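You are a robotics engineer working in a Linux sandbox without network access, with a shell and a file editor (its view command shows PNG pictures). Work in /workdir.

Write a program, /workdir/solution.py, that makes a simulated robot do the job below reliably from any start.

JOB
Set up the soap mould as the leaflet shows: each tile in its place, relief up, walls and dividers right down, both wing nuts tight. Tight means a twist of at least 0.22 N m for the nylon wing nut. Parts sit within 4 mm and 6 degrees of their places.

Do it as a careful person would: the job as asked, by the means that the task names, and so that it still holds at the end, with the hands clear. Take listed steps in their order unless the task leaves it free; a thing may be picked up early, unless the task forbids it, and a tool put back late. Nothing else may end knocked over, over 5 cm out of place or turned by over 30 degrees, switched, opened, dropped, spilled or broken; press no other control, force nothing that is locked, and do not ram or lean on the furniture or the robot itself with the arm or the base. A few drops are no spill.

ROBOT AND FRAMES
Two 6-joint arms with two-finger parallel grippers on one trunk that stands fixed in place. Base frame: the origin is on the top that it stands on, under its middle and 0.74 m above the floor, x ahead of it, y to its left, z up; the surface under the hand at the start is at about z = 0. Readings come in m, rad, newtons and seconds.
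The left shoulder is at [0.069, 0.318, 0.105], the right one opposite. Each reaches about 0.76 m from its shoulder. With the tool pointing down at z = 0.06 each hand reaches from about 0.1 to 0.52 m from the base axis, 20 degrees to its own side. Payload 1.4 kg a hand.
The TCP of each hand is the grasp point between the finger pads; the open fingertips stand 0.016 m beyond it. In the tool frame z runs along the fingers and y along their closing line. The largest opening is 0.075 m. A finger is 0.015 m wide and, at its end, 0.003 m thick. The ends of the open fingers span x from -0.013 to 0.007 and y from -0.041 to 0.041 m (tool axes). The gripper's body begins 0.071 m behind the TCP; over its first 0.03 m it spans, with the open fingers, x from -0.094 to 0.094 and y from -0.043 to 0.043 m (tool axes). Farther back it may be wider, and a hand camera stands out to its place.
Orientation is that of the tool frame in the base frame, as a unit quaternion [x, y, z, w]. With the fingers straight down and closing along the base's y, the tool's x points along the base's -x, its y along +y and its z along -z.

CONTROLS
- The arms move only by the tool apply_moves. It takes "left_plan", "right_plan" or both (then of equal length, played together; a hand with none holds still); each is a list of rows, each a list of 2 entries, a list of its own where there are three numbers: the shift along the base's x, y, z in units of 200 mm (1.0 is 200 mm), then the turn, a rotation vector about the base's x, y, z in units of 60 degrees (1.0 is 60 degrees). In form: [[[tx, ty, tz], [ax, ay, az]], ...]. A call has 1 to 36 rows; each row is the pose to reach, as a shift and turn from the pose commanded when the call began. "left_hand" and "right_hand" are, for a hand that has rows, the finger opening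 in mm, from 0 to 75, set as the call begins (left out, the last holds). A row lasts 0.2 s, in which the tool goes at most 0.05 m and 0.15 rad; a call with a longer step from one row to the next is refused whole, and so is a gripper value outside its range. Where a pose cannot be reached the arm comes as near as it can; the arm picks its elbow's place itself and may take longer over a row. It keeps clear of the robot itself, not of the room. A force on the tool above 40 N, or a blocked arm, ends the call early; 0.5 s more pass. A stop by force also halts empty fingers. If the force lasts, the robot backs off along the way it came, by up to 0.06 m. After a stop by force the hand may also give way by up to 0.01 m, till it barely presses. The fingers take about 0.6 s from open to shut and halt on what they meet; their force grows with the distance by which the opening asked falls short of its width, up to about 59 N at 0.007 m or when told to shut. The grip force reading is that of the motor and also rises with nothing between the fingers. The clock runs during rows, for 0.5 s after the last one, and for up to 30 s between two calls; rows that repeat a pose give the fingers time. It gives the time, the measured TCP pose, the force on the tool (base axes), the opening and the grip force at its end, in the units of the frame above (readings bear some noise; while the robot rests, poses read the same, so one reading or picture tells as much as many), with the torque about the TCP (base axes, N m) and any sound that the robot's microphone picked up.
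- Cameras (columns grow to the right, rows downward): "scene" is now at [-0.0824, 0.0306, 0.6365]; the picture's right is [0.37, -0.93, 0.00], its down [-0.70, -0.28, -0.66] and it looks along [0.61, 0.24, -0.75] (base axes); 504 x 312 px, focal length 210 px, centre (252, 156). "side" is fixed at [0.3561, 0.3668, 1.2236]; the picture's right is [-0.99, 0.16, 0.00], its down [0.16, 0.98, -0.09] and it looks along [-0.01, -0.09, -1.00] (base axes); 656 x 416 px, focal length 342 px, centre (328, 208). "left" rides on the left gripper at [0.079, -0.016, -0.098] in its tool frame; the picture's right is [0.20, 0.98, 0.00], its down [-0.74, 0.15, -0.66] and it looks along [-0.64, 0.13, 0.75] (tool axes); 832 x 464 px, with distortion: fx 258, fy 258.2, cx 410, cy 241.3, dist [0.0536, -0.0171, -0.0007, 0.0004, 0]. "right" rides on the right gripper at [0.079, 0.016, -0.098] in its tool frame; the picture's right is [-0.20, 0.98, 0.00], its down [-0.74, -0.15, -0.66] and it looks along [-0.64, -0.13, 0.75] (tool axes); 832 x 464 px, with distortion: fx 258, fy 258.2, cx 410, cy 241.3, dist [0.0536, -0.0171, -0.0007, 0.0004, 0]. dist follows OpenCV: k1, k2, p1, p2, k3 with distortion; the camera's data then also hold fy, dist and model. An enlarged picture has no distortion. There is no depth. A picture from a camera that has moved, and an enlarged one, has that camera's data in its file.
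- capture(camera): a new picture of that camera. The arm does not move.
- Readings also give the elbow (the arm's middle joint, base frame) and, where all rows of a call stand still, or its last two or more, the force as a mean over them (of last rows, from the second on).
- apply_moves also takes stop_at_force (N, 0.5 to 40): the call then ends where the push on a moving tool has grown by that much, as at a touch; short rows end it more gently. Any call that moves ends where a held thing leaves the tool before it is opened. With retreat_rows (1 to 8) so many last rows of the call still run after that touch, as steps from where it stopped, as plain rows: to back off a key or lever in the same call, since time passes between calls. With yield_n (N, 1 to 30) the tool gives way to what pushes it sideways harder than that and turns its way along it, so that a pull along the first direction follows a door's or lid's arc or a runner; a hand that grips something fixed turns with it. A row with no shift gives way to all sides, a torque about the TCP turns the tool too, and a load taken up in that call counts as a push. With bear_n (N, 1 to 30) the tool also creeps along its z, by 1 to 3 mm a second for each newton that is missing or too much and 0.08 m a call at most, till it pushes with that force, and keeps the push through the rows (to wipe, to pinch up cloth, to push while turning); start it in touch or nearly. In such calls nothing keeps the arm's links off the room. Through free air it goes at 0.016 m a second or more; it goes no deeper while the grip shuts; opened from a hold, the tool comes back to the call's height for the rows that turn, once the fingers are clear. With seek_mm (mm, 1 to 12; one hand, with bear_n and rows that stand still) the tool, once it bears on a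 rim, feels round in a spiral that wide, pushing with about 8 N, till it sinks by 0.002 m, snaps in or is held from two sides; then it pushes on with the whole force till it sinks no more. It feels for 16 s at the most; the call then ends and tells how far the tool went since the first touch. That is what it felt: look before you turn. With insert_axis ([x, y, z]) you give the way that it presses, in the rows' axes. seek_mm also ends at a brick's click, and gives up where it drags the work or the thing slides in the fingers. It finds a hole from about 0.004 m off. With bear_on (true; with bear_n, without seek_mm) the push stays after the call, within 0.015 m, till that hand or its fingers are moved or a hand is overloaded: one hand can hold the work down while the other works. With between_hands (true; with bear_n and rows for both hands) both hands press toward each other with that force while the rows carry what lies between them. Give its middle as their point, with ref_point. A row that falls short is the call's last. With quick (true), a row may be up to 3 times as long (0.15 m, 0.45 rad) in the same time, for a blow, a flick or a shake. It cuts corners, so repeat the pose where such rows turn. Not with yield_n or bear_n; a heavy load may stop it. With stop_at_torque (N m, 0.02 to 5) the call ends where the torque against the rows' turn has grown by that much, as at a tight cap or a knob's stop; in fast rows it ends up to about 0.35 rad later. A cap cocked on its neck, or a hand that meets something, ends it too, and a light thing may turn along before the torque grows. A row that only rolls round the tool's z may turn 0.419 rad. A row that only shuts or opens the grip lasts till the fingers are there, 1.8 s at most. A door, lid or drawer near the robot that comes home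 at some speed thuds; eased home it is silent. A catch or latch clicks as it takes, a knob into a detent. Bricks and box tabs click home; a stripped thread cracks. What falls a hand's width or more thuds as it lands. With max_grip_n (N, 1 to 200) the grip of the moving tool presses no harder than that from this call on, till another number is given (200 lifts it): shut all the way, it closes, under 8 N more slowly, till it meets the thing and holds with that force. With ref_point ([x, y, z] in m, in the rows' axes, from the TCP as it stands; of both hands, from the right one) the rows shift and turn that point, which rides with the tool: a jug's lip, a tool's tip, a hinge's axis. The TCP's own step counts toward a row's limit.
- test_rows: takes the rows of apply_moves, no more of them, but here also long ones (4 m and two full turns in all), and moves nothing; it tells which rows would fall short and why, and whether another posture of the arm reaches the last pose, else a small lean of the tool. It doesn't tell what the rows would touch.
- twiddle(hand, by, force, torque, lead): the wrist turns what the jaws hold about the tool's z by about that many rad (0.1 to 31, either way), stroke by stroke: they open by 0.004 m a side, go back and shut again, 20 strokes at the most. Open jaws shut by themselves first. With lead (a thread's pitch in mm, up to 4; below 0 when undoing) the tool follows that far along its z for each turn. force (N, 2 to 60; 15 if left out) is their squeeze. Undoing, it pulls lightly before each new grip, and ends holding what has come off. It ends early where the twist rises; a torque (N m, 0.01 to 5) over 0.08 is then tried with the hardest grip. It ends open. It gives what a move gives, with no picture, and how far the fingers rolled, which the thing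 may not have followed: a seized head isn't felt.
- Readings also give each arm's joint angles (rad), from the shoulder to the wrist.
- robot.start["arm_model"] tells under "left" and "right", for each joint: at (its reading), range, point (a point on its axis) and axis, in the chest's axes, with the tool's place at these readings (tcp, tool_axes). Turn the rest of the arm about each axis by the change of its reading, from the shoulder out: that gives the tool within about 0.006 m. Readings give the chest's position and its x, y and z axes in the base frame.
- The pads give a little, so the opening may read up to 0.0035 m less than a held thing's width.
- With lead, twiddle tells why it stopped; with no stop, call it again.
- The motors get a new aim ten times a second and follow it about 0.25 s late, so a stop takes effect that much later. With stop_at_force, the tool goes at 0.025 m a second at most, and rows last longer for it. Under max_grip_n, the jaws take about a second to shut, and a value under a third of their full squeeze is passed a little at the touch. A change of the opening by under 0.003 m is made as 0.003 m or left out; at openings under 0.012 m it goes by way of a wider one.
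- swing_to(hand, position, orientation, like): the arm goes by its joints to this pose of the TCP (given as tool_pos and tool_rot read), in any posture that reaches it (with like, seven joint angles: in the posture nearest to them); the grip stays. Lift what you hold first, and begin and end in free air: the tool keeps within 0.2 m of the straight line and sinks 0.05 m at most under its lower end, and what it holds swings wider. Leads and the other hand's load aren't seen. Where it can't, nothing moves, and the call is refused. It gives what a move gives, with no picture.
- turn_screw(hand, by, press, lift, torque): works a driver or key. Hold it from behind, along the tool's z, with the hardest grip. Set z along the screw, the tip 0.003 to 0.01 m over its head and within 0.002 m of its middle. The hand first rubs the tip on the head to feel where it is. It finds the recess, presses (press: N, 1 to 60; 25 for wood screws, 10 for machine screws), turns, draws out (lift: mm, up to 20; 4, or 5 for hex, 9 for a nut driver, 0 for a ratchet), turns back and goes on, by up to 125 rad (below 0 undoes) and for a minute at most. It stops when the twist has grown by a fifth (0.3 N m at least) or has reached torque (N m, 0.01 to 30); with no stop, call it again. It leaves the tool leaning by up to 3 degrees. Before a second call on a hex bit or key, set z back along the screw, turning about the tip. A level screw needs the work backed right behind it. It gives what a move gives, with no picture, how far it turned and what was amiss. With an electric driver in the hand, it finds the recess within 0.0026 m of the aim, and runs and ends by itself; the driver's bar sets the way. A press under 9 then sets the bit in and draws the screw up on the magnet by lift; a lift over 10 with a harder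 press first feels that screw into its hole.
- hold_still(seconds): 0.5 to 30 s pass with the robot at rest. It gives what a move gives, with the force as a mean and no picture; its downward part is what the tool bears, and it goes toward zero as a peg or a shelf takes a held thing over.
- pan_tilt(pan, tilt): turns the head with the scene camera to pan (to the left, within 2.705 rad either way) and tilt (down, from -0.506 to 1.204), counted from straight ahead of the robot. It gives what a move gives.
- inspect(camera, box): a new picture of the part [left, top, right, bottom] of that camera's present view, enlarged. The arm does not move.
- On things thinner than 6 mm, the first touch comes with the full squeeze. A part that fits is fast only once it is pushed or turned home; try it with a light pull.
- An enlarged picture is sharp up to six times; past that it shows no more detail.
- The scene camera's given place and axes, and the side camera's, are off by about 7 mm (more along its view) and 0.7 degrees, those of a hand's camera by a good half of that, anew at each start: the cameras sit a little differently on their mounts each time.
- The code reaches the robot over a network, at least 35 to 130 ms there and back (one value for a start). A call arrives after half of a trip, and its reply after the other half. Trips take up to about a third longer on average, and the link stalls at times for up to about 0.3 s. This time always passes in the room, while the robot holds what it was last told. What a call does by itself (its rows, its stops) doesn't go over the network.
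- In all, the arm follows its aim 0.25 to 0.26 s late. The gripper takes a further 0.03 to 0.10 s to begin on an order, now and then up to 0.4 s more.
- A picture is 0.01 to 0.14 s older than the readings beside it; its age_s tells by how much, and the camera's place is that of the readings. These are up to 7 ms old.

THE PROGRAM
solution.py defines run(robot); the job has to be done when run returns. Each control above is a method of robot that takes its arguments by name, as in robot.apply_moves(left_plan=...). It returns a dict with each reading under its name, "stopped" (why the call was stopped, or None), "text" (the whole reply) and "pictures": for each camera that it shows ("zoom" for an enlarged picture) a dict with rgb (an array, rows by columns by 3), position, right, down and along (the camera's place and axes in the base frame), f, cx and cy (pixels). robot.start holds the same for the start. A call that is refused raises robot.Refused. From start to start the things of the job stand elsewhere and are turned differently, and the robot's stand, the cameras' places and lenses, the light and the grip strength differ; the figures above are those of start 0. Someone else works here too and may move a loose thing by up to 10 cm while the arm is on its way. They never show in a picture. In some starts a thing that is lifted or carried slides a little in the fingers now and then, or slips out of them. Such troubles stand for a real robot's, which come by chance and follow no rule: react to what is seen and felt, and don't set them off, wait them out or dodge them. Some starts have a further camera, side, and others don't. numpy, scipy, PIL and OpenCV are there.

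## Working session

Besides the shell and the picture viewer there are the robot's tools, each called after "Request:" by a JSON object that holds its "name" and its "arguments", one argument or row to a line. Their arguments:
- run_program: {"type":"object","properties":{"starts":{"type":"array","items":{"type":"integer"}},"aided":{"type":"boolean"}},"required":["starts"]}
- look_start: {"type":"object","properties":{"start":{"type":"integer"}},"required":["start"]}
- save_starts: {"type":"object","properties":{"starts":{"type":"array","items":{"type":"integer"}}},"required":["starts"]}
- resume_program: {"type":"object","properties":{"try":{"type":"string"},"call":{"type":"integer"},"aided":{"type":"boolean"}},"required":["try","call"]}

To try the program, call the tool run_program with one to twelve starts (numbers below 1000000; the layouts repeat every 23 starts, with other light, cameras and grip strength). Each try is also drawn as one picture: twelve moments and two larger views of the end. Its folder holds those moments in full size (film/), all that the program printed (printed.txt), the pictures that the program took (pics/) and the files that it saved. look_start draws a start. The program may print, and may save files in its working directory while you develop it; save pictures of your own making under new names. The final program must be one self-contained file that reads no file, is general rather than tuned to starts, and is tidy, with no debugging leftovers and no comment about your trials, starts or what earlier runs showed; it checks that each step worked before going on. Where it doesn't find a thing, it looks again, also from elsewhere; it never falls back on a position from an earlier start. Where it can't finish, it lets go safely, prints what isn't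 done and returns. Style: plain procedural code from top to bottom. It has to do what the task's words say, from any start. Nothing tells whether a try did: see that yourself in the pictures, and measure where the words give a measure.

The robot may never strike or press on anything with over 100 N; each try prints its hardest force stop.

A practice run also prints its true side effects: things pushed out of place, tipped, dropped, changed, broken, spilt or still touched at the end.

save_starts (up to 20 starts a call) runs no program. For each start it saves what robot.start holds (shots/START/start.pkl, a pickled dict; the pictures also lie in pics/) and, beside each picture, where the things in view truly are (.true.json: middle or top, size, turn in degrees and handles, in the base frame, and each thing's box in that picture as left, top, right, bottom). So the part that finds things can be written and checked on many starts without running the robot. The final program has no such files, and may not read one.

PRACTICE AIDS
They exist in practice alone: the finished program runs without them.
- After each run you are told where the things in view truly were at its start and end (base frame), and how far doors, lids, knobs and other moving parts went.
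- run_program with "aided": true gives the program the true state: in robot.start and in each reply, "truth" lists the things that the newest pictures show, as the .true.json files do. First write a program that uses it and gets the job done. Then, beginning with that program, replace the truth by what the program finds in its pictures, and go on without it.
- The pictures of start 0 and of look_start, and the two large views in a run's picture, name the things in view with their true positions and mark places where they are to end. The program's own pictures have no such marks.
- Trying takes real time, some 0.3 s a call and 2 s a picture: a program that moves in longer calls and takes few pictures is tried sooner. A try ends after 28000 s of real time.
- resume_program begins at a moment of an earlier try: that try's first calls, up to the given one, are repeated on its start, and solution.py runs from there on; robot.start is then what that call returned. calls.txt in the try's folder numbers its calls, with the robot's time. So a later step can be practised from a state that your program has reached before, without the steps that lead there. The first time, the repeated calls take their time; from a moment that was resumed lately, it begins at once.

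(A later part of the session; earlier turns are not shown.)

```bash
cd /workdir; cat src/1_geometry.py src/2_shapes.py
```

```text
"""Sets up the soap mould: tiles, side walls, end blocks, dividers, cleats and wing nuts, in the leaflet's order.

Parts are found by fitting their edges to the camera pictures. Part sizes are written in mm, all else is in m and rad.
"""
import cv2
import numpy as np
from scipy.optimize import least_squares
from scipy.spatial import ConvexHull
from scipy.spatial.transform import Rotation


# ---------------------------------------------------------------- poses

def rot(vector):
    return Rotation.from_rotvec(np.array(vector, float)).as_matrix()


def rotvec(R):
    return Rotation.from_matrix(np.array(R)).as_rotvec()


def about(axis, angle):
    angle, i, j = np.asarray(angle, float), (axis + 1) % 3, (axis + 2) % 3
    R = np.zeros(angle.shape + (3, 3))
    R[..., axis, axis] = 1
    R[..., i, i] = R[..., j, j] = np.cos(angle)
    R[..., j, i], R[..., i, j] = np.sin(angle), -np.sin(angle)
    return R


def rx(angle):
    return about(0, angle)


def ry(angle):
    return about(1, angle)


def rz(angle):
    return about(2, angle)


def pose(R=np.eye(3), p=(0, 0, 0)):
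    p = np.asarray(p, float)
    T = np.zeros(np.broadcast_shapes(R.shape[:-2], p.shape[:-1]) + (4, 4))
    T[..., :3, :3], T[..., :3, 3], T[..., 3, 3] = R, p, 1
    return T


def shift(x, y, z):
    return pose(p=(x, y, z))


def inv(T):
    return np.linalg.inv(T)


def apply(T, points):
    return np.asarray(points, float) @ T[:3, :3].T + T[:3, 3]


def nudged(T, d):
    return pose(rot(d[3:]) @ T[:3, :3], T[:3, 3] + d[:3])


def offset(A, B):
    """The shift and turn that take pose B to pose A."""
    return np.r_[A[:3, 3] - B[:3, 3], rotvec(A[:3, :3] @ B[:3, :3].T)]


def turned(T, R, centre):
    return pose(R, centre - R @ centre) @ T


def heading(T):
    return np.arctan2(T[1, 0], T[0, 0])


def norm(v):
    return np.linalg.norm(v, axis=-1)


def best_of(tries):
    """The first (merit, thing) pair of the highest merit."""
    return max(tries, key=lambda pair: pair[0])


# ---------------------------------------------------------------- the arms

SIDE = {"left": 1.0, "right": -1.0}
ARMS = list(SIDE)
DOWN = np.diag([-1.0, 1.0, -1.0])
Q_LOW = np.array([-2.583, -1.536, 0.035, -1.536, 0.035, -2.059])
Q_HIGH = np.array([3.019, 2.059, 3.054, 1.536, 3.107, 2.059])
Q_REST = np.array([-0.2, -0.6, 1.4, 0.9, np.pi / 2, 0.0])
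SHOULDER, UPPER, FORE, FORE_BEND, WRIST = 0.1048, 0.264, np.hypot(0.245, 0.06), np.arctan2(0.06, 0.245), 0.074
TCP_FROM_WRIST = np.array([0.044, 0.0, 0.1662])


def other_arm(arm):
    return ARMS[1 - ARMS.index(arm)]


def arm_foot(arm):
    return np.array([0.06, 0.3 * SIDE[arm], 0.0])


def forward(arm, q):
    """Tool poses for joint angles (the last axis of q)."""
    q, s = np.moveaxis(np.asarray(q, float), -1, 0), -SIDE[arm]
    a1, a2, a3 = q[1], q[1] + q[2] - FORE_BEND, q[1] + q[2] + q[3]
    r = 0.02 + UPPER * np.sin(a1) + FORE * np.sin(a2) + WRIST * np.sin(a3)
    z = SHOULDER + UPPER * np.cos(a1) + FORE * np.cos(a2) + WRIST * np.cos(a3)
    R = rz(s * q[0]) @ ry(a3 - np.pi) @ rx(-s * (q[4] - np.pi / 2)) @ rz(-s * q[5]) @ DOWN
    return pose(R, arm_foot(arm) + np.stack([r * np.cos(q[0]), s * r * np.sin(q[0]), z], -1) + R @ TCP_FROM_WRIST)


def links(arm, q):
    """The frames of the upper arm, the forearm and the wrist, each at the link's inner end with z along it."""
    upper = pose(rz(-SIDE[arm] * q[..., 0]), arm_foot(arm)) @ pose(ry(q[..., 1]), (0.02, 0, SHOULDER))
    fore = upper @ pose(ry(q[..., 2] - FORE_BEND), (0, 0, UPPER))
    return upper, fore, fore @ pose(ry(q[..., 3] + FORE_BEND), (0, 0, FORE))


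def inverse(arm, T):
    """Elbow-up joint angles for tool poses, and how far (rad) each stays inside the arm's reach."""
    s = -SIDE[arm]
    wrist = T[..., :3, 3] - T[..., :3, :3] @ TCP_FROM_WRIST - arm_foot(arm)
    yaw = np.arctan2(wrist[..., 1], wrist[..., 0])
    M = rz(-yaw) @ T[..., :3, :3] @ DOWN
    a3 = np.pi + np.arctan2(M[..., 0, 2], M[..., 2, 2])
    r = np.hypot(wrist[..., 0], wrist[..., 1]) - 0.02 - WRIST * np.sin(a3)
    z = wrist[..., 2] - SHOULDER - WRIST * np.cos(a3)
    cosine = (r * r + z * z - UPPER ** 2 - FORE ** 2) / (2 * UPPER * FORE)
    bend = np.arccos(np.clip(cosine, -1, 0.99))
    a1 = np.arctan2(r, z) - np.arctan2(FORE * np.sin(bend), UPPER + FORE * np.cos(bend))
    q = np.stack([s * yaw, a1, bend + FORE_BEND, a3 - a1 - bend - FORE_BEND,
                  np.pi / 2 + s * np.arcsin(np.clip(M[..., 1, 2], -1, 1)), -s * np.arctan2(M[..., 1, 0], M[..., 1, 1])], -1)
    return q, np.minimum((0.97 - cosine) * 1.5, (r - 0.06) * 5)


def sag(q):
    """How far the joints give under the arm's own weight."""
    none = 0 * q[..., 0]
    return 0.008 * np.stack([none, np.sin(q[..., 1]), none, np.sin(q[..., 1:4].sum(-1)), np.cos(q[..., 4]), none], -1)


def joints_for(job, arm, T):
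    """The joint readings that truly bring the tool to the poses T, and their least margin to a limit."""
    q, margin = inverse(arm, inv(job["stand"][arm]) @ T)
    q = q - sag(q) - job["joint_error"][arm]
    return q, np.minimum(margin, np.minimum(q - Q_LOW, Q_HIGH - q).min(-1))


def tool_for(job, arm, q):
    q = q + job["joint_error"][arm]
    return job["stand"][arm] @ forward(arm, q + sag(q))


# ---------------------------------------------------------------- shapes, made of convex solids

COLOURS = {"table": (150, 126, 95), "red": (150, 86, 66), "pine": (200, 163, 106), "white": (225, 228, 228),
           "pink": (228, 125, 175), "yellow": (235, 188, 45), "green": (62, 155, 80), "steel": (165, 168, 172),
           "hole": (42, 30, 22), "black": (68, 67, 69), "room": (150, 150, 150), "unknown": (128, 128, 128)}
MATERIALS = list(COLOURS)
ALBEDO = np.array(list(COLOURS.values()), float)


def cuboid(x0, x1, y0, y1, z0, z1):
    return [(x, y, z) for x in (x0, x1) for y in (y0, y1) for z in (z0, z1)]


def bevelled(x0, x1, y0, y1, z0, z1):
    (x0, x1), (y0, y1) = sorted((x0, x1)), sorted((y0, y1))
    return cuboid(x0, x1, y0, y1, z0, z1 - 3) + cuboid(x0 + 1.5, x1 - 1.5, y0 + 1.5, y1 - 1.5, z1, z1)[::2]


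def ring(x, z, radius, n=12):
    return [(x + radius * np.cos(a), radius * np.sin(a), z) for a in np.arange(n) * 2 * np.pi / n]


def bore(top, radius):
    return "hole", ring(0, top - 1, radius) + ring(0, top + 0.05, radius)


def shape(solids):
    """Packs (material, corners in mm) pairs into planes for ray casting, boxes and points along the edges."""
    planes, points, tangents = [], [], []
    for _, corners in solids:
        corners = np.array(corners, float) / 1000
        faces = ConvexHull(corners).equations
        faces = faces[np.unique(np.round(faces, 5) + 0.0, axis=0, return_index=True)[1]]
        on = (np.abs(corners @ faces[:, :3].T + faces[:, 3]) < 2e-6).astype(int)
        for i, j in zip(*np.nonzero(np.triu(on @ on.T >= 2, 1))):
            n = max(int(norm(corners[j] - corners[i]) / 0.001), 1)
            points.append(corners[i] + (np.arange(n)[:, None] + 0.5) / n * (corners[j] - corners[i]))
            tangents.append(np.tile((corners[j] - corners[i]) / n, (n, 1)))
        planes.append(faces)
    boxes = np.array([[np.min(corners, 0), np.max(corners, 0)] for _, corners in solids]) / 1000
    return {"planes": planes, "material": [MATERIALS.index(m) for m, _ in solids], "points": np.vstack(points),
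            "tangents": np.vstack(tangents), "boxes": boxes, "box": np.array([boxes[:, 0].min(0), boxes[:, 1].max(0)])}


FLOOR, CLEAT_TOP, STUD_TOP, STUD_X, GROOVE_X = 18, 82, 94, 122.8, 36.5


def base_solids():
    solids = [("red", cuboid(-152, 152, -78, 78, 6, FLOOR)), ("unknown", cuboid(-152, 152, -78, 78, 0, 6))]
    for k in (-1, 1):
        x = k * STUD_X
        solids += [("red", bevelled(-152, 152, k * 78, k * 66.3, FLOOR, FLOOR + 9)),
                   ("red", bevelled(k * 152, k * 140.6, -66.3, 66.3, FLOOR, FLOOR + 9)),
                   ("steel", ring(x, 79, 3) + ring(x, STUD_TOP - 1, 3) + ring(x, STUD_TOP, 2)),
                   ("unknown", ring(x, FLOOR, 3, 6) + ring(x, 79, 3, 6))]
        solids += [("pine", bevelled(x - 22, x + 22, k * 16.5, k * 36.5, FLOOR, FLOOR + 6)) for x in (-73, 0, 73)]
    return solids


def between_grooves(half_length, half_groove):
    a, b = GROOVE_X - half_groove, GROOVE_X + half_groove
    return [(-half_length, -b), (-a, a), (b, half_length)]


def finger_solids(k):
    def section(z, back, thickness):
        return [(x, k * y, z) for x in (back, 7.5) for y in (0.3, thickness + 0.3)]
    return [section(16, -5, 2.8) + section(-12.7, -27.6, 7.8), section(-12.7, -27.6, 7.8) + section(-60, -48, 27.6)]


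WING = [(6.5, 1.6), (13.2, 4.2), (19, 12.2), (19, 19.2), (14.3, 21), (6, 11.1)]
SHAPES = {
    "base": shape(base_solids()),
    "rack": shape([("pine", cuboid(x - 8, x + 8, a, b, 0, top)) for x in (-105, -35, 35, 105)
                   for a, b, top in ((-36, -26.6, 20.5), (-21.4, 21.4, 20.5), (26.6, 36, 20.5), (-36, 36, 5))]
                  + [("pine", cuboid(-105, 105, -10, 10, 0, 5))]),
    "leaf": shape([("green", cuboid(-33.5, 33.5, -23.5, 23.5, 0, 12.3))]),
    "sun": shape([("yellow", cuboid(-33.5, 33.5, -23.5, 23.5, 0, 12.3))]),
    "flower": shape([("pink", cuboid(-33.5, 33.5, -23.5, 23.5, 0, 12.3))]),
    "wall": shape([("pine", cuboid(-140, 140, -2, 7, 0, 50))]
                  + [("pine", cuboid(a, b, -7, -2, 0, 50)) for a, b in between_grooves(140, 2.9)]
                  + [("hole", cuboid(x - 2.9, x + 2.9, -6.7, -2, 0.5, 49.5)) for x in (-GROOVE_X, GROOVE_X)]),
    "block": shape([("pine", cuboid(-10, 15, -51, 51, 0, 50)), bore(50, 3.75), ("hole", cuboid(-14.7, -10, -2.9, 2.9, 0.5, 49.5))]
                   + [("pine", cuboid(-15, -10, k * 2.9, k * 51, 0, 50)) for k in (-1, 1)]),
    "long divider": shape([("white", cuboid(-111.5, 111.5, -2, 2, 0, 25))]
                          + [("white", cuboid(a, b, -2, 2, 25, 50)) for a, b in between_grooves(111.5, 2.7)]),
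    "short divider": shape([("white", cuboid(-55.5, 55.5, -2, 2, 25, 50))]
                           + [("white", cuboid(k * 2.7, k * 55.5, -2, 2, 0, 25)) for k in (-1, 1)]),
    "cleat": shape([("red", cuboid(-15, 15, -78, 78, 10, 24)), bore(24, 3.85)]
                   + [("red", cuboid(-15, 15, k * 68, k * 78, 0, 10)) for k in (-1, 1)]),
    "nut": shape([("black", ring(0, 0, 7.5, 16) + ring(0, 10.8, 7.5, 16)), bore(10.8, 3.5)]
                 + [("black", [(k * x, y, z) for x, z in WING for y in (-1.8, 1.8)]) for k in (-1, 1)]),
}
TILES, DIVIDERS = ("leaf", "sun", "flower"), ("long divider", "short divider")
FINGERS = {k: shape(list(zip(("black", "unknown"), finger_solids(k)))) for k in (-1, 1)}
FINGER_MASKS = {k: shape([("unknown", [(x + np.sign(x) * 1.2, y + k * (1 if abs(y) > 1 else -1), z + 1.2) for x, y, z in corners])
                          for corners in finger_solids(k)]) for k in (-1, 1)}
HAND_MASK = shape([("unknown", cuboid(-82, 12, -68, 68, -110, -56)), ("unknown", cuboid(-88, 0, -45, 45, -270, -110)),
                   ("unknown", cuboid(60, 105, -38, 38, -125, -78)), ("unknown", cuboid(0, 65, -22, 22, -150, -105))])
LINK_MASK = shape([("unknown", cuboid(-58, 58, -48, 48, -45, 300))])
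FOOT_MASK = shape([("unknown", cuboid(-58, 58, -48, 48, 0, 150)), ("unknown", cuboid(-48, 48, -112, 112, 0, 6))])
WRIST_MASK = shape([("unknown", cuboid(-92, 35, -36, 36, 35, 108))])


def place_on_base(x, y, z, yaw):
    return pose(rz(yaw), np.array([x, y, z]) / 1000)


# The leaflet's steps. Each lists (kind, pose on the base); the tile pattern looks the same from either long side.
# A nut is listed where it rests on its stud before the thread takes.
STEPS = [
    [(kind, place_on_base(k * x, k * 26.5, FLOOR, 0)) for k in (-1, 1) for x, kind in zip((-73, 0, 73), TILES)],
    [("wall", place_on_base(0, 59, FLOOR, 0)), ("wall", place_on_base(0, -59, FLOOR, np.pi))],
    [("block", place_on_base(STUD_X, 0, FLOOR, 0)), ("block", place_on_base(-STUD_X, 0, FLOOR, np.pi))],
    [("long divider", place_on_base(0, 0, FLOOR, 0))],
    [("short divider", place_on_base(k * GROOVE_X, 0, FLOOR, np.pi / 2)) for k in (-1, 1)],
    [("cleat", place_on_base(k * STUD_X, 0, CLEAT_TOP - 24, 0)) for k in (-1, 1)],
    [("nut", place_on_base(k * STUD_X, 0, CLEAT_TOP + 6, 0)) for k in (-1, 1)],
]

# The heights over its seat at which a part meets an edge of the mould and may catch.
CATCHES = {**dict.fromkeys(TILES, (0.006,)), "wall": (0.013, 0.008), "block": (0.076, 0.05, 0.013), "long divider": (0.05, 0.013),
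           "short divider": (0.05, 0.025, 0.013), "cleat": (0.026, 0.01), "nut": (0.006,)}
ENTRY = {kind: heights[0] for kind, heights in CATCHES.items()}


def middle(kind):
    return SHAPES[kind]["box"].mean(0)


def alike(kind):
    """The turns that leave a part looking the same."""
    half_turn = ry(np.pi) if kind == "wall" else rx(np.pi) if kind == "block" else rz(np.pi)
    return [np.eye(4), turned(np.eye(4), half_turn, middle(kind))]


def flipped(kind):
    """The half turn that leaves a part's outline as it is but brings its grooves, slots or relief to the other side."""
    return turned(np.eye(4), rz(np.pi) if kind in ("wall", "block") else rx(np.pi), middle(kind))


def resting(kind, R, x=0.0, y=0.0):
    """The pose of a part that is turned by R and lies on the bench with its middle over x, y."""
    centre = R @ middle(kind)
    return pose(R, [x - centre[0], y - centre[1], -(SHAPES[kind]["points"] @ R[2]).min()])


def rest_turns(kind):
    """The ways in which a part can lie on the bench, the usual one first."""
    if kind == "nut":
        return [rx(np.pi / 2) @ rz(roll) for roll in (0.26, -0.26, 0)] + [np.eye(3)]
    over = {"wall": [rx(np.pi / 2), rx(-np.pi / 2)], "block": [ry(np.pi / 2), ry(-np.pi / 2)], "cleat": [ry(np.pi / 2), ry(np.pi)],
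            "long divider": [rx(np.pi / 2)], "short divider": [rx(np.pi / 2)], "base": [], "rack": []}
    return [np.eye(3)] + over.get(kind, [rx(np.pi)])


def levelled(kind, T):
    """The nearest pose in which the part rests on the bench, and how far (m, at its ends) T is from that."""
    ups = np.array([(R @ turn[:3, :3])[2] for R in rest_turns(kind) for turn in alike(kind)])
    up = T[:3, :3] @ ups[np.argmax(ups @ T[2, :3])]
    flat = resting(kind, rot(np.cross(up, [0, 0, 1]) / np.sinc(np.arccos(min(up[2], 1)) / np.pi)) @ T[:3, :3], *apply(T, middle(kind))[:2])
    return flat, apart(kind, T, flat)


def lies_flat(kind, T):
    return kind == "nut" and abs(T[2, 2]) < 0.5 and T[2, 3] < 0.0125


def corners_of(box):
    return np.array(cuboid(*box.T.ravel()))


def apart(kind, A, B):
    """The farthest that a corner of a part lies from where it would be in another pose."""
    corners = corners_of(SHAPES[kind]["box"])
    return norm(apply(A, corners) - apply(B, corners)).max()


def nearest_alike(kind, goal, T):
    return min((goal @ turn for turn in alike(kind)), key=lambda A: apart(kind, A, T))
```

```bash
cd /workdir; cat src/5_motion.py src/9_nuts.py
```

```text
# ---------------------------------------------------------------- moving

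OUT_OF_REACH = "out of reach"


class Setback(Exception):
    """A step did not work; the message says what was seen or felt."""


def note(job, reply):
    job["now"].update(reply)
    return reply


def read_pose(job, arm):
    return pose(Rotation.from_quat(job["now"][arm + "_tool_rot"]).as_matrix(), job["now"][arm + "_tool_pos"])


def joints(job, arm):
    return inverse(arm, read_pose(job, arm))[0]


def tool(job, arm):
    return tool_for(job, arm, joints(job, arm))


def opening(job, arm):
    return job["now"][arm + "_opening"]


def aim(job, arm):
    """Where the tool was last told to go."""
    return tool_for(job, arm, job["command"][arm])


def rows_between(arm, a, b):
    """Joint angles that lead from a to b in steps that a row can take."""
    d = offset(forward(arm, b), forward(arm, a))
    steps = np.linspace(a, b, int(max(norm(d[:3]) / 0.044, norm(d[3:]) / 0.135, np.abs(b - a).max() / 0.3)) + 2)
    return [b] if len(steps) == 2 else [q for pair in zip(steps, steps[1:]) for q in rows_between(arm, *pair)]


def play(job, arm, path, jaws=None, **options):
    """Sends the arm through a list of joint angles, a row each. Gives the reason if it was stopped or fell short."""
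    path = [job["command"][arm]] + [np.clip(q, Q_LOW + 0.005, Q_HIGH - 0.005) for q in path]
    rows = path[:1] + [q for pair in zip(path, path[1:]) for q in rows_between(arm, *pair)]
    if jaws is not None:
        options[arm + "_hand"] = float(np.clip(jaws * 1000, 0, 75))
    for first in range(0, len(rows) - 1, 36):
        poses = forward(arm, rows[first:first + 37])
        plan = [(offset(T, poses[0]) / np.repeat([0.2, np.pi / 3], 3)).reshape(2, 3).tolist() for T in poses[1:]]
        stopped = note(job, job["robot"].apply_moves(**{arm + "_plan": plan}, **options))["stopped"]
        if OUT_OF_REACH in job["now"]["text"] and np.abs(joints(job, arm) - rows[first + len(plan)]).max() > 0.12:
            stopped = stopped or OUT_OF_REACH
        job["command"][arm] = joints(job, arm) if stopped else rows[first + len(plan)]
        if stopped or OUT_OF_REACH in job["now"]["text"]:
            job["adrift"].add(arm)
        held = job["held"]
        if held and held["arm"] == arm:
            job["poses"][held["name"]] = tool(job, arm) @ held["in_hand"]
            if opening(job, arm) < held["least opening"]:
                job["held"] = None
                job["doubted"].add(held["name"])
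                raise Setback(f"the {job['kind'][held['name']]} slipped out of the fingers")
        if stopped:
            return stopped
    return None


def line(start, end, step):
    d = offset(end, start)
    n = int(max(norm(d[:3]), 0.2 * norm(d[3:])) / step - 1e-6) + 1
    return [nudged(start, d * k / n) for k in range(1, n + 1)]


def glide(job, arm, targets, step=0.015, **options):
    """Moves the tool along straight lines through the targets."""
    corners = [aim(job, arm)] + list(targets)
    poses = [T for a, b in zip(corners, corners[1:]) for T in line(a, b, step)]
    return play(job, arm, joints_for(job, arm, np.array(poses))[0], **options)


def set_jaws(job, arm, width, force=200):
    play(job, arm, [job["command"][arm]], jaws=width, max_grip_n=force)


def lag(job, arm):
    """How far the aim lies beyond the tool, which weight and friction hold back."""
    limit = np.repeat([0.016, 0.08], 3)
    return np.clip(offset(aim(job, arm), tool(job, arm)), -limit, limit)


def reach(job, arm, target, **options):
    return glide(job, arm, [nudged(target, lag(job, arm))], **options)


def move_by(job, arm, x=0.0, y=0.0, z=0.0, **options):
    return glide(job, arm, [shift(x, y, z) @ aim(job, arm)], **options)


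def line_up(job, arm, target, points, within, way=(0, 0, -1), trim=None):
    """Comes at the target along way, again and again, till the points that ride with the tool land within so much."""
    trim, way, forces = lag(job, arm) if trim is None else trim, np.array(way, float), []
    for n in range(9):
        near = nudged(target, trim)
        stopped = glide(job, arm, [pose(p=-0.009 * way) @ near, near], step=0.006)
        forces.append(np.array(job["now"][arm + "_force"]))
        if stopped or norm(forces[-1] - forces[0]) > 10:
            raise Setback(f"the {arm} hand meets something while lining up")
        error = offset(target, tool(job, arm))
        misses = error[:3] + np.cross(error[3:], points - target[:3, 3])
        if norm(np.cross(misses, way)).max() < within * (1 + 0.12 * n) and abs(error[:3] @ way) < 0.003:
            break
        trim = trim + error * (0.8 if n < 2 else 0.5)
    job["hanging"] = {"force": job["now"][arm + "_force"][2], "lag": lag(job, arm)}


def bearing_force(job, arm):
    """How much harder the tool is pushed up than when it last hung free."""
    return job["now"][arm + "_force"][2] - job["hanging"]["force"]


def lower(job, arm, target, press=4.0):
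    """Lowers the tool to the target, pressing lightly where it hangs back. Gives how far above it ends."""
    for n in range(6):
        error = offset(target, tool(job, arm))
        if n and (error[2] > -0.001 or bearing_force(job, arm) > press or lag(job, arm)[2] < -0.0155):
            break
        down = max(error[2] - 0.0005, -0.004) if n else error[2]
        if glide(job, arm, [nudged(aim(job, arm), np.r_[error[:2] / 2, down, error[3:] / 2])], step=0.005, stop_at_force=20):
            break
    return tool(job, arm)[2, 3] - target[2, 3]


def ease_off(job, arm, lean=(0, 0, 0)):
    """Takes the load off the tool, but for a light push the way of lean."""
    glide(job, arm, [shift(0, 0, 0.001) @ pose(p=lean) @ tool(job, arm)])


def holds(job, arm):
    return job["held"] is not None and job["held"]["arm"] == arm


def travel(job, arm, q, jaws=None):
    """Takes the arm to the joint angles q, over and around what is on the bench. An idle other arm is put to rest first."""
    other, held = other_arm(arm), job["held"]
    if not holds(job, other) and np.abs(q - Q_REST).max() > 0.01:
        rest(job, other)
    job["out"].add(arm)
    job["joint_error"][arm] = job["calibration"][arm]
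    balls, around = hand_balls(arm, opening(job, arm)), obstacles(job, [held["name"]] if holds(job, arm) else [])
    if holds(job, arm):
        balls = np.vstack([balls, part_balls(job["kind"][held["name"]], held["in_hand"])])
    if other in job["out"]:
        around["blocks"] = around["blocks"] + hand_blocks(tool(job, other), opening(job, other)) + link_blocks(job, other, joints(job, other))
    path, room = route(job, arm, job["command"][arm], q, balls, around)
    tools = tool_for(job, arm, path)
    turn = np.abs(np.diff(path, axis=0)).max(1)
    gone = np.maximum(norm(np.diff(tools[:, :3, 3], axis=0)), 0.3 * turn) / np.clip(room[1:], 0.012, 0.036)
    time = np.r_[0, np.cumsum(gone + 1e-6)]
    rows = np.array([np.interp(np.linspace(0, time[-1], int(time[-1]) + 2)[1:], time, angles) for angles in path.T]).T
    stopped = play(job, arm, list(rows) + [q], jaws=jaws)
    if stopped:
        raise Setback(f"the {arm} arm was stopped on its way: {stopped}")
    if arm in job["adrift"] and room[-1] > 0.008:
        T = forward(arm, q)
        try:
            note(job, job["robot"].swing_to(hand=arm, position=T[:3, 3].tolist(), orientation=Rotation.from_matrix(T[:3, :3]).as_quat().tolist(),
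                                            like=np.insert(q, 2, 0).tolist()))
            job["adrift"].discard(arm)
        except job["robot"].Refused:
            pass


def travel_to(job, arm, T, jaws=None):
    job["joint_error"][arm] = job["calibration"][arm]
    travel(job, arm, np.clip(joints_for(job, arm, T)[0], Q_LOW + 0.01, Q_HIGH - 0.01), jaws)


def rest(job, arm):
    if arm in job["out"]:
        travel(job, arm, Q_REST)
        job["out"].discard(arm)


# ---------------------------------------------------------------- screwing a nut down

# Half open, the fingers straddle the nut's hub and push both wings round; wide open, they clear the wings.
STRADDLE, CLEAR_OF_WINGS = 0.019, 0.062
STROKE, WING_LAG, RAISED, PRESSED = np.radians(200), 0.56, 0.009, 0.003
TIGHT = 0.36


def stroke_poses(stroke, yaws):
    R = stroke["lean"] @ rz(yaws) @ DOWN
    return pose(R, stroke["centre"] - R @ [-0.002, -0.001, 0.016])


def plan_stroke(job, name):
    """The arm, its lean and its first and last heading for a stroke to the right about the nut's stud."""
    around, yaws, options = obstacles(job, [name]), np.arange(72) * np.pi / 36, []
    centre = apply(job["poses"]["base"], np.r_[job["placed"][name][:2, 3], (CLEAT_TOP + 6.5) / 1000])
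    for arm in ARMS:
        for lean in [np.zeros(3)] + [rz(way * np.pi / 4) @ [size, 0, 0] for size in (0.07, 0.14, 0.2) for way in range(8)]:
            stroke = {"arm": arm, "centre": centre, "lean": rot(lean), "trim": np.zeros(6), "idle": [0.08], "snug": False}
            tools = stroke_poses(stroke, yaws)
            q, margin = joints_for(job, arm, tools)
            room = clearance(shift(0, 0, RAISED) @ tools, hand_balls(arm, CLEAR_OF_WINGS), around)
            margin = np.minimum(margin, 20 * np.minimum(room, room_for_arm(job, arm, q, around)))
            worst = np.min([np.roll(margin, k) for k in range(round(STROKE / yaws[1]) + 1)], 0)
            merit, first = min(worst.max(), 0.14) - 0.25 * norm(lean), yaws[worst.argmax()]
            tried = sum(arm == other["arm"] and norm(rotvec(other["lean"]) - lean) < 0.1 for other in job["failed"].get("stroke", []))
            options += [(merit - 0.2 * tried, dict(stroke, first=first, last=first - STROKE))] * int(merit > -0.15)
    if not options:
        raise Setback("no hand has room to turn the wing nut")
    return best_of(options)[1]


def stroke_yaw(job, stroke):
    """The hand's present heading, counted on from the middle of the stroke."""
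    middle_yaw = (stroke["first"] + stroke["last"]) / 2
    return middle_yaw + heading(rz(-middle_yaw) @ stroke["lean"].T @ aim(job, stroke["arm"])[:3, :3] @ DOWN)


def sweep(job, stroke, yaw, jaws=None, lift=0.0, **options):
    """Turns the hand about the stud to a heading, once the jaws are as asked. Shortens the stroke where the arm falls short."""
    arm, start = stroke["arm"], stroke_yaw(job, stroke)
    yaws = np.linspace(start, yaw, int(abs(yaw - start) / 0.13) + 2)
    path = list(joints_for(job, arm, pose(p=stroke["trim"][:3] + [0, 0, lift]) @ stroke_poses(stroke, yaws))[0])
    stopped = play(job, arm, [job["command"][arm]] * (0 if jaws is None else 4) + path, jaws, **options)
    if stopped != OUT_OF_REACH:
        return stopped
    end = "last" if yaw < start else "first"
    stroke[end] = stroke_yaw(job, stroke) + 0.05 * np.sign(start - yaw)
    if stroke["first"] - stroke["last"] < 1.8:
        job["failed"].setdefault("stroke", []).append(stroke)
        raise Setback(f"the {arm} hand has too little room to turn the wing nut")
    return sweep(job, stroke, stroke[end], lift=lift)


def open_up(job, stroke):
    """Takes the fingers off the wings, and opens them wide only where a leaning hand's lower tip misses the cleat."""
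    sweep(job, stroke, stroke_yaw(job, stroke), STRADDLE + 0.012, RAISED)
    set_jaws(job, stroke["arm"], CLEAR_OF_WINGS)


def on_stud(job, seat, height, yaw):
    """The pose of a nut on the stud of a seat, so high over the cleat."""
    return pose(rz(yaw), apply(job["poses"]["base"], np.r_[seat[:2, 3], CLEAT_TOP / 1000 + height]))


def read_nut(job, arm, name):
    """Fits where the hand is, and how far the nut has turned and sunk on its stud. Gives its height over the cleat."""
    view = look(job, arm, outline(job, name, margin=0.02))
    scene, before = scene_now(job)
    others = [other for other in mould(job) if other != name]
    priors = [prior(arm, None, before[arm], 3, 0.5)] + [belief(job, other, before) for other in others[1:]]
    for spread in (0, 3, 8):
        poses = search([view], scene, before, [arm], set(others), spread, spread / 10, before[name]) if spread else before
        result, tries = fit([view], scene, poses, priors, set(others)), []
        for turn, height in [(turn, height) for turn in (0, 0.8, -0.8, 1.6) for height in (0.0015, 0.005)]:
            if turn == 0 or best_of(tries)[0] < 0.8:
                poses = dict(result["poses"], **{name: on_stud(job, job["placed"][name], height, heading(before[name]) + turn)})
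                poses = search([view], scene, poses, [name], {name}, (0.3, 0.3, 1.2), (0.5, 0.5, 15))
                alone = fit([view], scene, poses, [belief(job, name, poses)], {name}, (4, 3), 3.0)
                tries.append((shows(job, alone, name), alone))
        merit, alone = best_of(tries)
        if min(merit, total_share(result, others)) > 0.6 - 0.1 * (spread == 8):
            adopt(job, alone, others + [name], arm)
            return (inv(job["poses"]["base"]) @ job["poses"][name])[2, 3] - CLEAT_TOP / 1000
    raise Setback("the wing nut is not seen on its stud")


def turn_nut(job, stroke, snug):
    """Takes the nut round to the stroke's end, in small steps once it is snug. Gives True as soon as it is tight."""
    arm, jaws, press = stroke["arm"], STRADDLE, PRESSED
    for _ in range(40):
        if snug:
            yaw = stroke_yaw(job, stroke)
            press = np.clip(press + (tool(job, arm) - stroke_poses(stroke, yaw))[2, 3] / 2, 0, 0.012)
            stopped = sweep(job, stroke, max(yaw - 0.13 * (jaws is None), stroke["last"]), jaws, -press)
        else:
            stopped = sweep(job, stroke, stroke["last"], jaws, -press, stop_at_torque=0.2)
        torque, jaws = job["now"][arm + "_wrist_torque"][2], None
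        twist = torque - np.median(stroke["idle"])
        if norm(offset(aim(job, arm), tool(job, arm))[:2] - stroke["trim"][:2]) > 0.013:
            raise Setback("the fingers have slid off the wing nut")
        if twist > TIGHT and (job["now"][arm + "_finger_force"] > 6 or twist > TIGHT + 0.2):
            return True
        if stroke_yaw(job, stroke) < stroke["last"] + 0.02:
            break
        snug |= "torque" in (stopped or "")
    stroke["snug"] = twist > 0.13
    stroke["idle"] += [torque] * (not stroke["snug"])
    return False


def screw_down(job, name):
    """Turns a nut that sits on its stud, stroke by stroke, till it is tight on the cleat."""
    stroke = plan_stroke(job, name)
    arm = stroke["arm"]
    travel_to(job, arm, shift(0, 0, 0.03) @ stroke_poses(stroke, stroke["first"]), CLEAR_OF_WINGS)
    job["doubted"].add(name)
    height = read_nut(job, arm, name)
    job["doubted"].remove(name)
    stroke["trim"] = lag(job, arm)
    for n in range(24):
        behind = (heading(job["poses"][name]) - stroke["first"]) % np.pi
        sweep(job, stroke, stroke["first"] + (behind - np.pi) * (behind > (1.75 if n else 0.6)), lift=RAISED if n else 0.03)
        start = stroke_poses(stroke, stroke_yaw(job, stroke))
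        start[2, 3] += abs(start[2, 1]) * CLEAR_OF_WINGS / 2
        line_up(job, arm, start, stroke["centre"][None], 0.0015, trim=stroke["trim"] if n else None)
        stroke["trim"] = lag(job, arm)
        tight = turn_nut(job, stroke, stroke["snug"] or height < 0.0013)
        job["poses"][name] = pose(rz(heading(tool(job, arm)) + WING_LAG), job["poses"][name][:3, 3])
        open_up(job, stroke)
        if tight:
            height = min(height, read_nut(job, arm, name))
            if height < 0.0025:
                job["tight"].add(name)
                break
            sweep(job, stroke, stroke["first"], STRADDLE)
            open_up(job, stroke)
        sweep(job, stroke, stroke["first"], lift=RAISED)
        height = read_nut(job, arm, name)
    move_by(job, arm, z=0.04)
    if name not in job["tight"]:
        raise Setback("the wing nut does not go down to the cleat")
```

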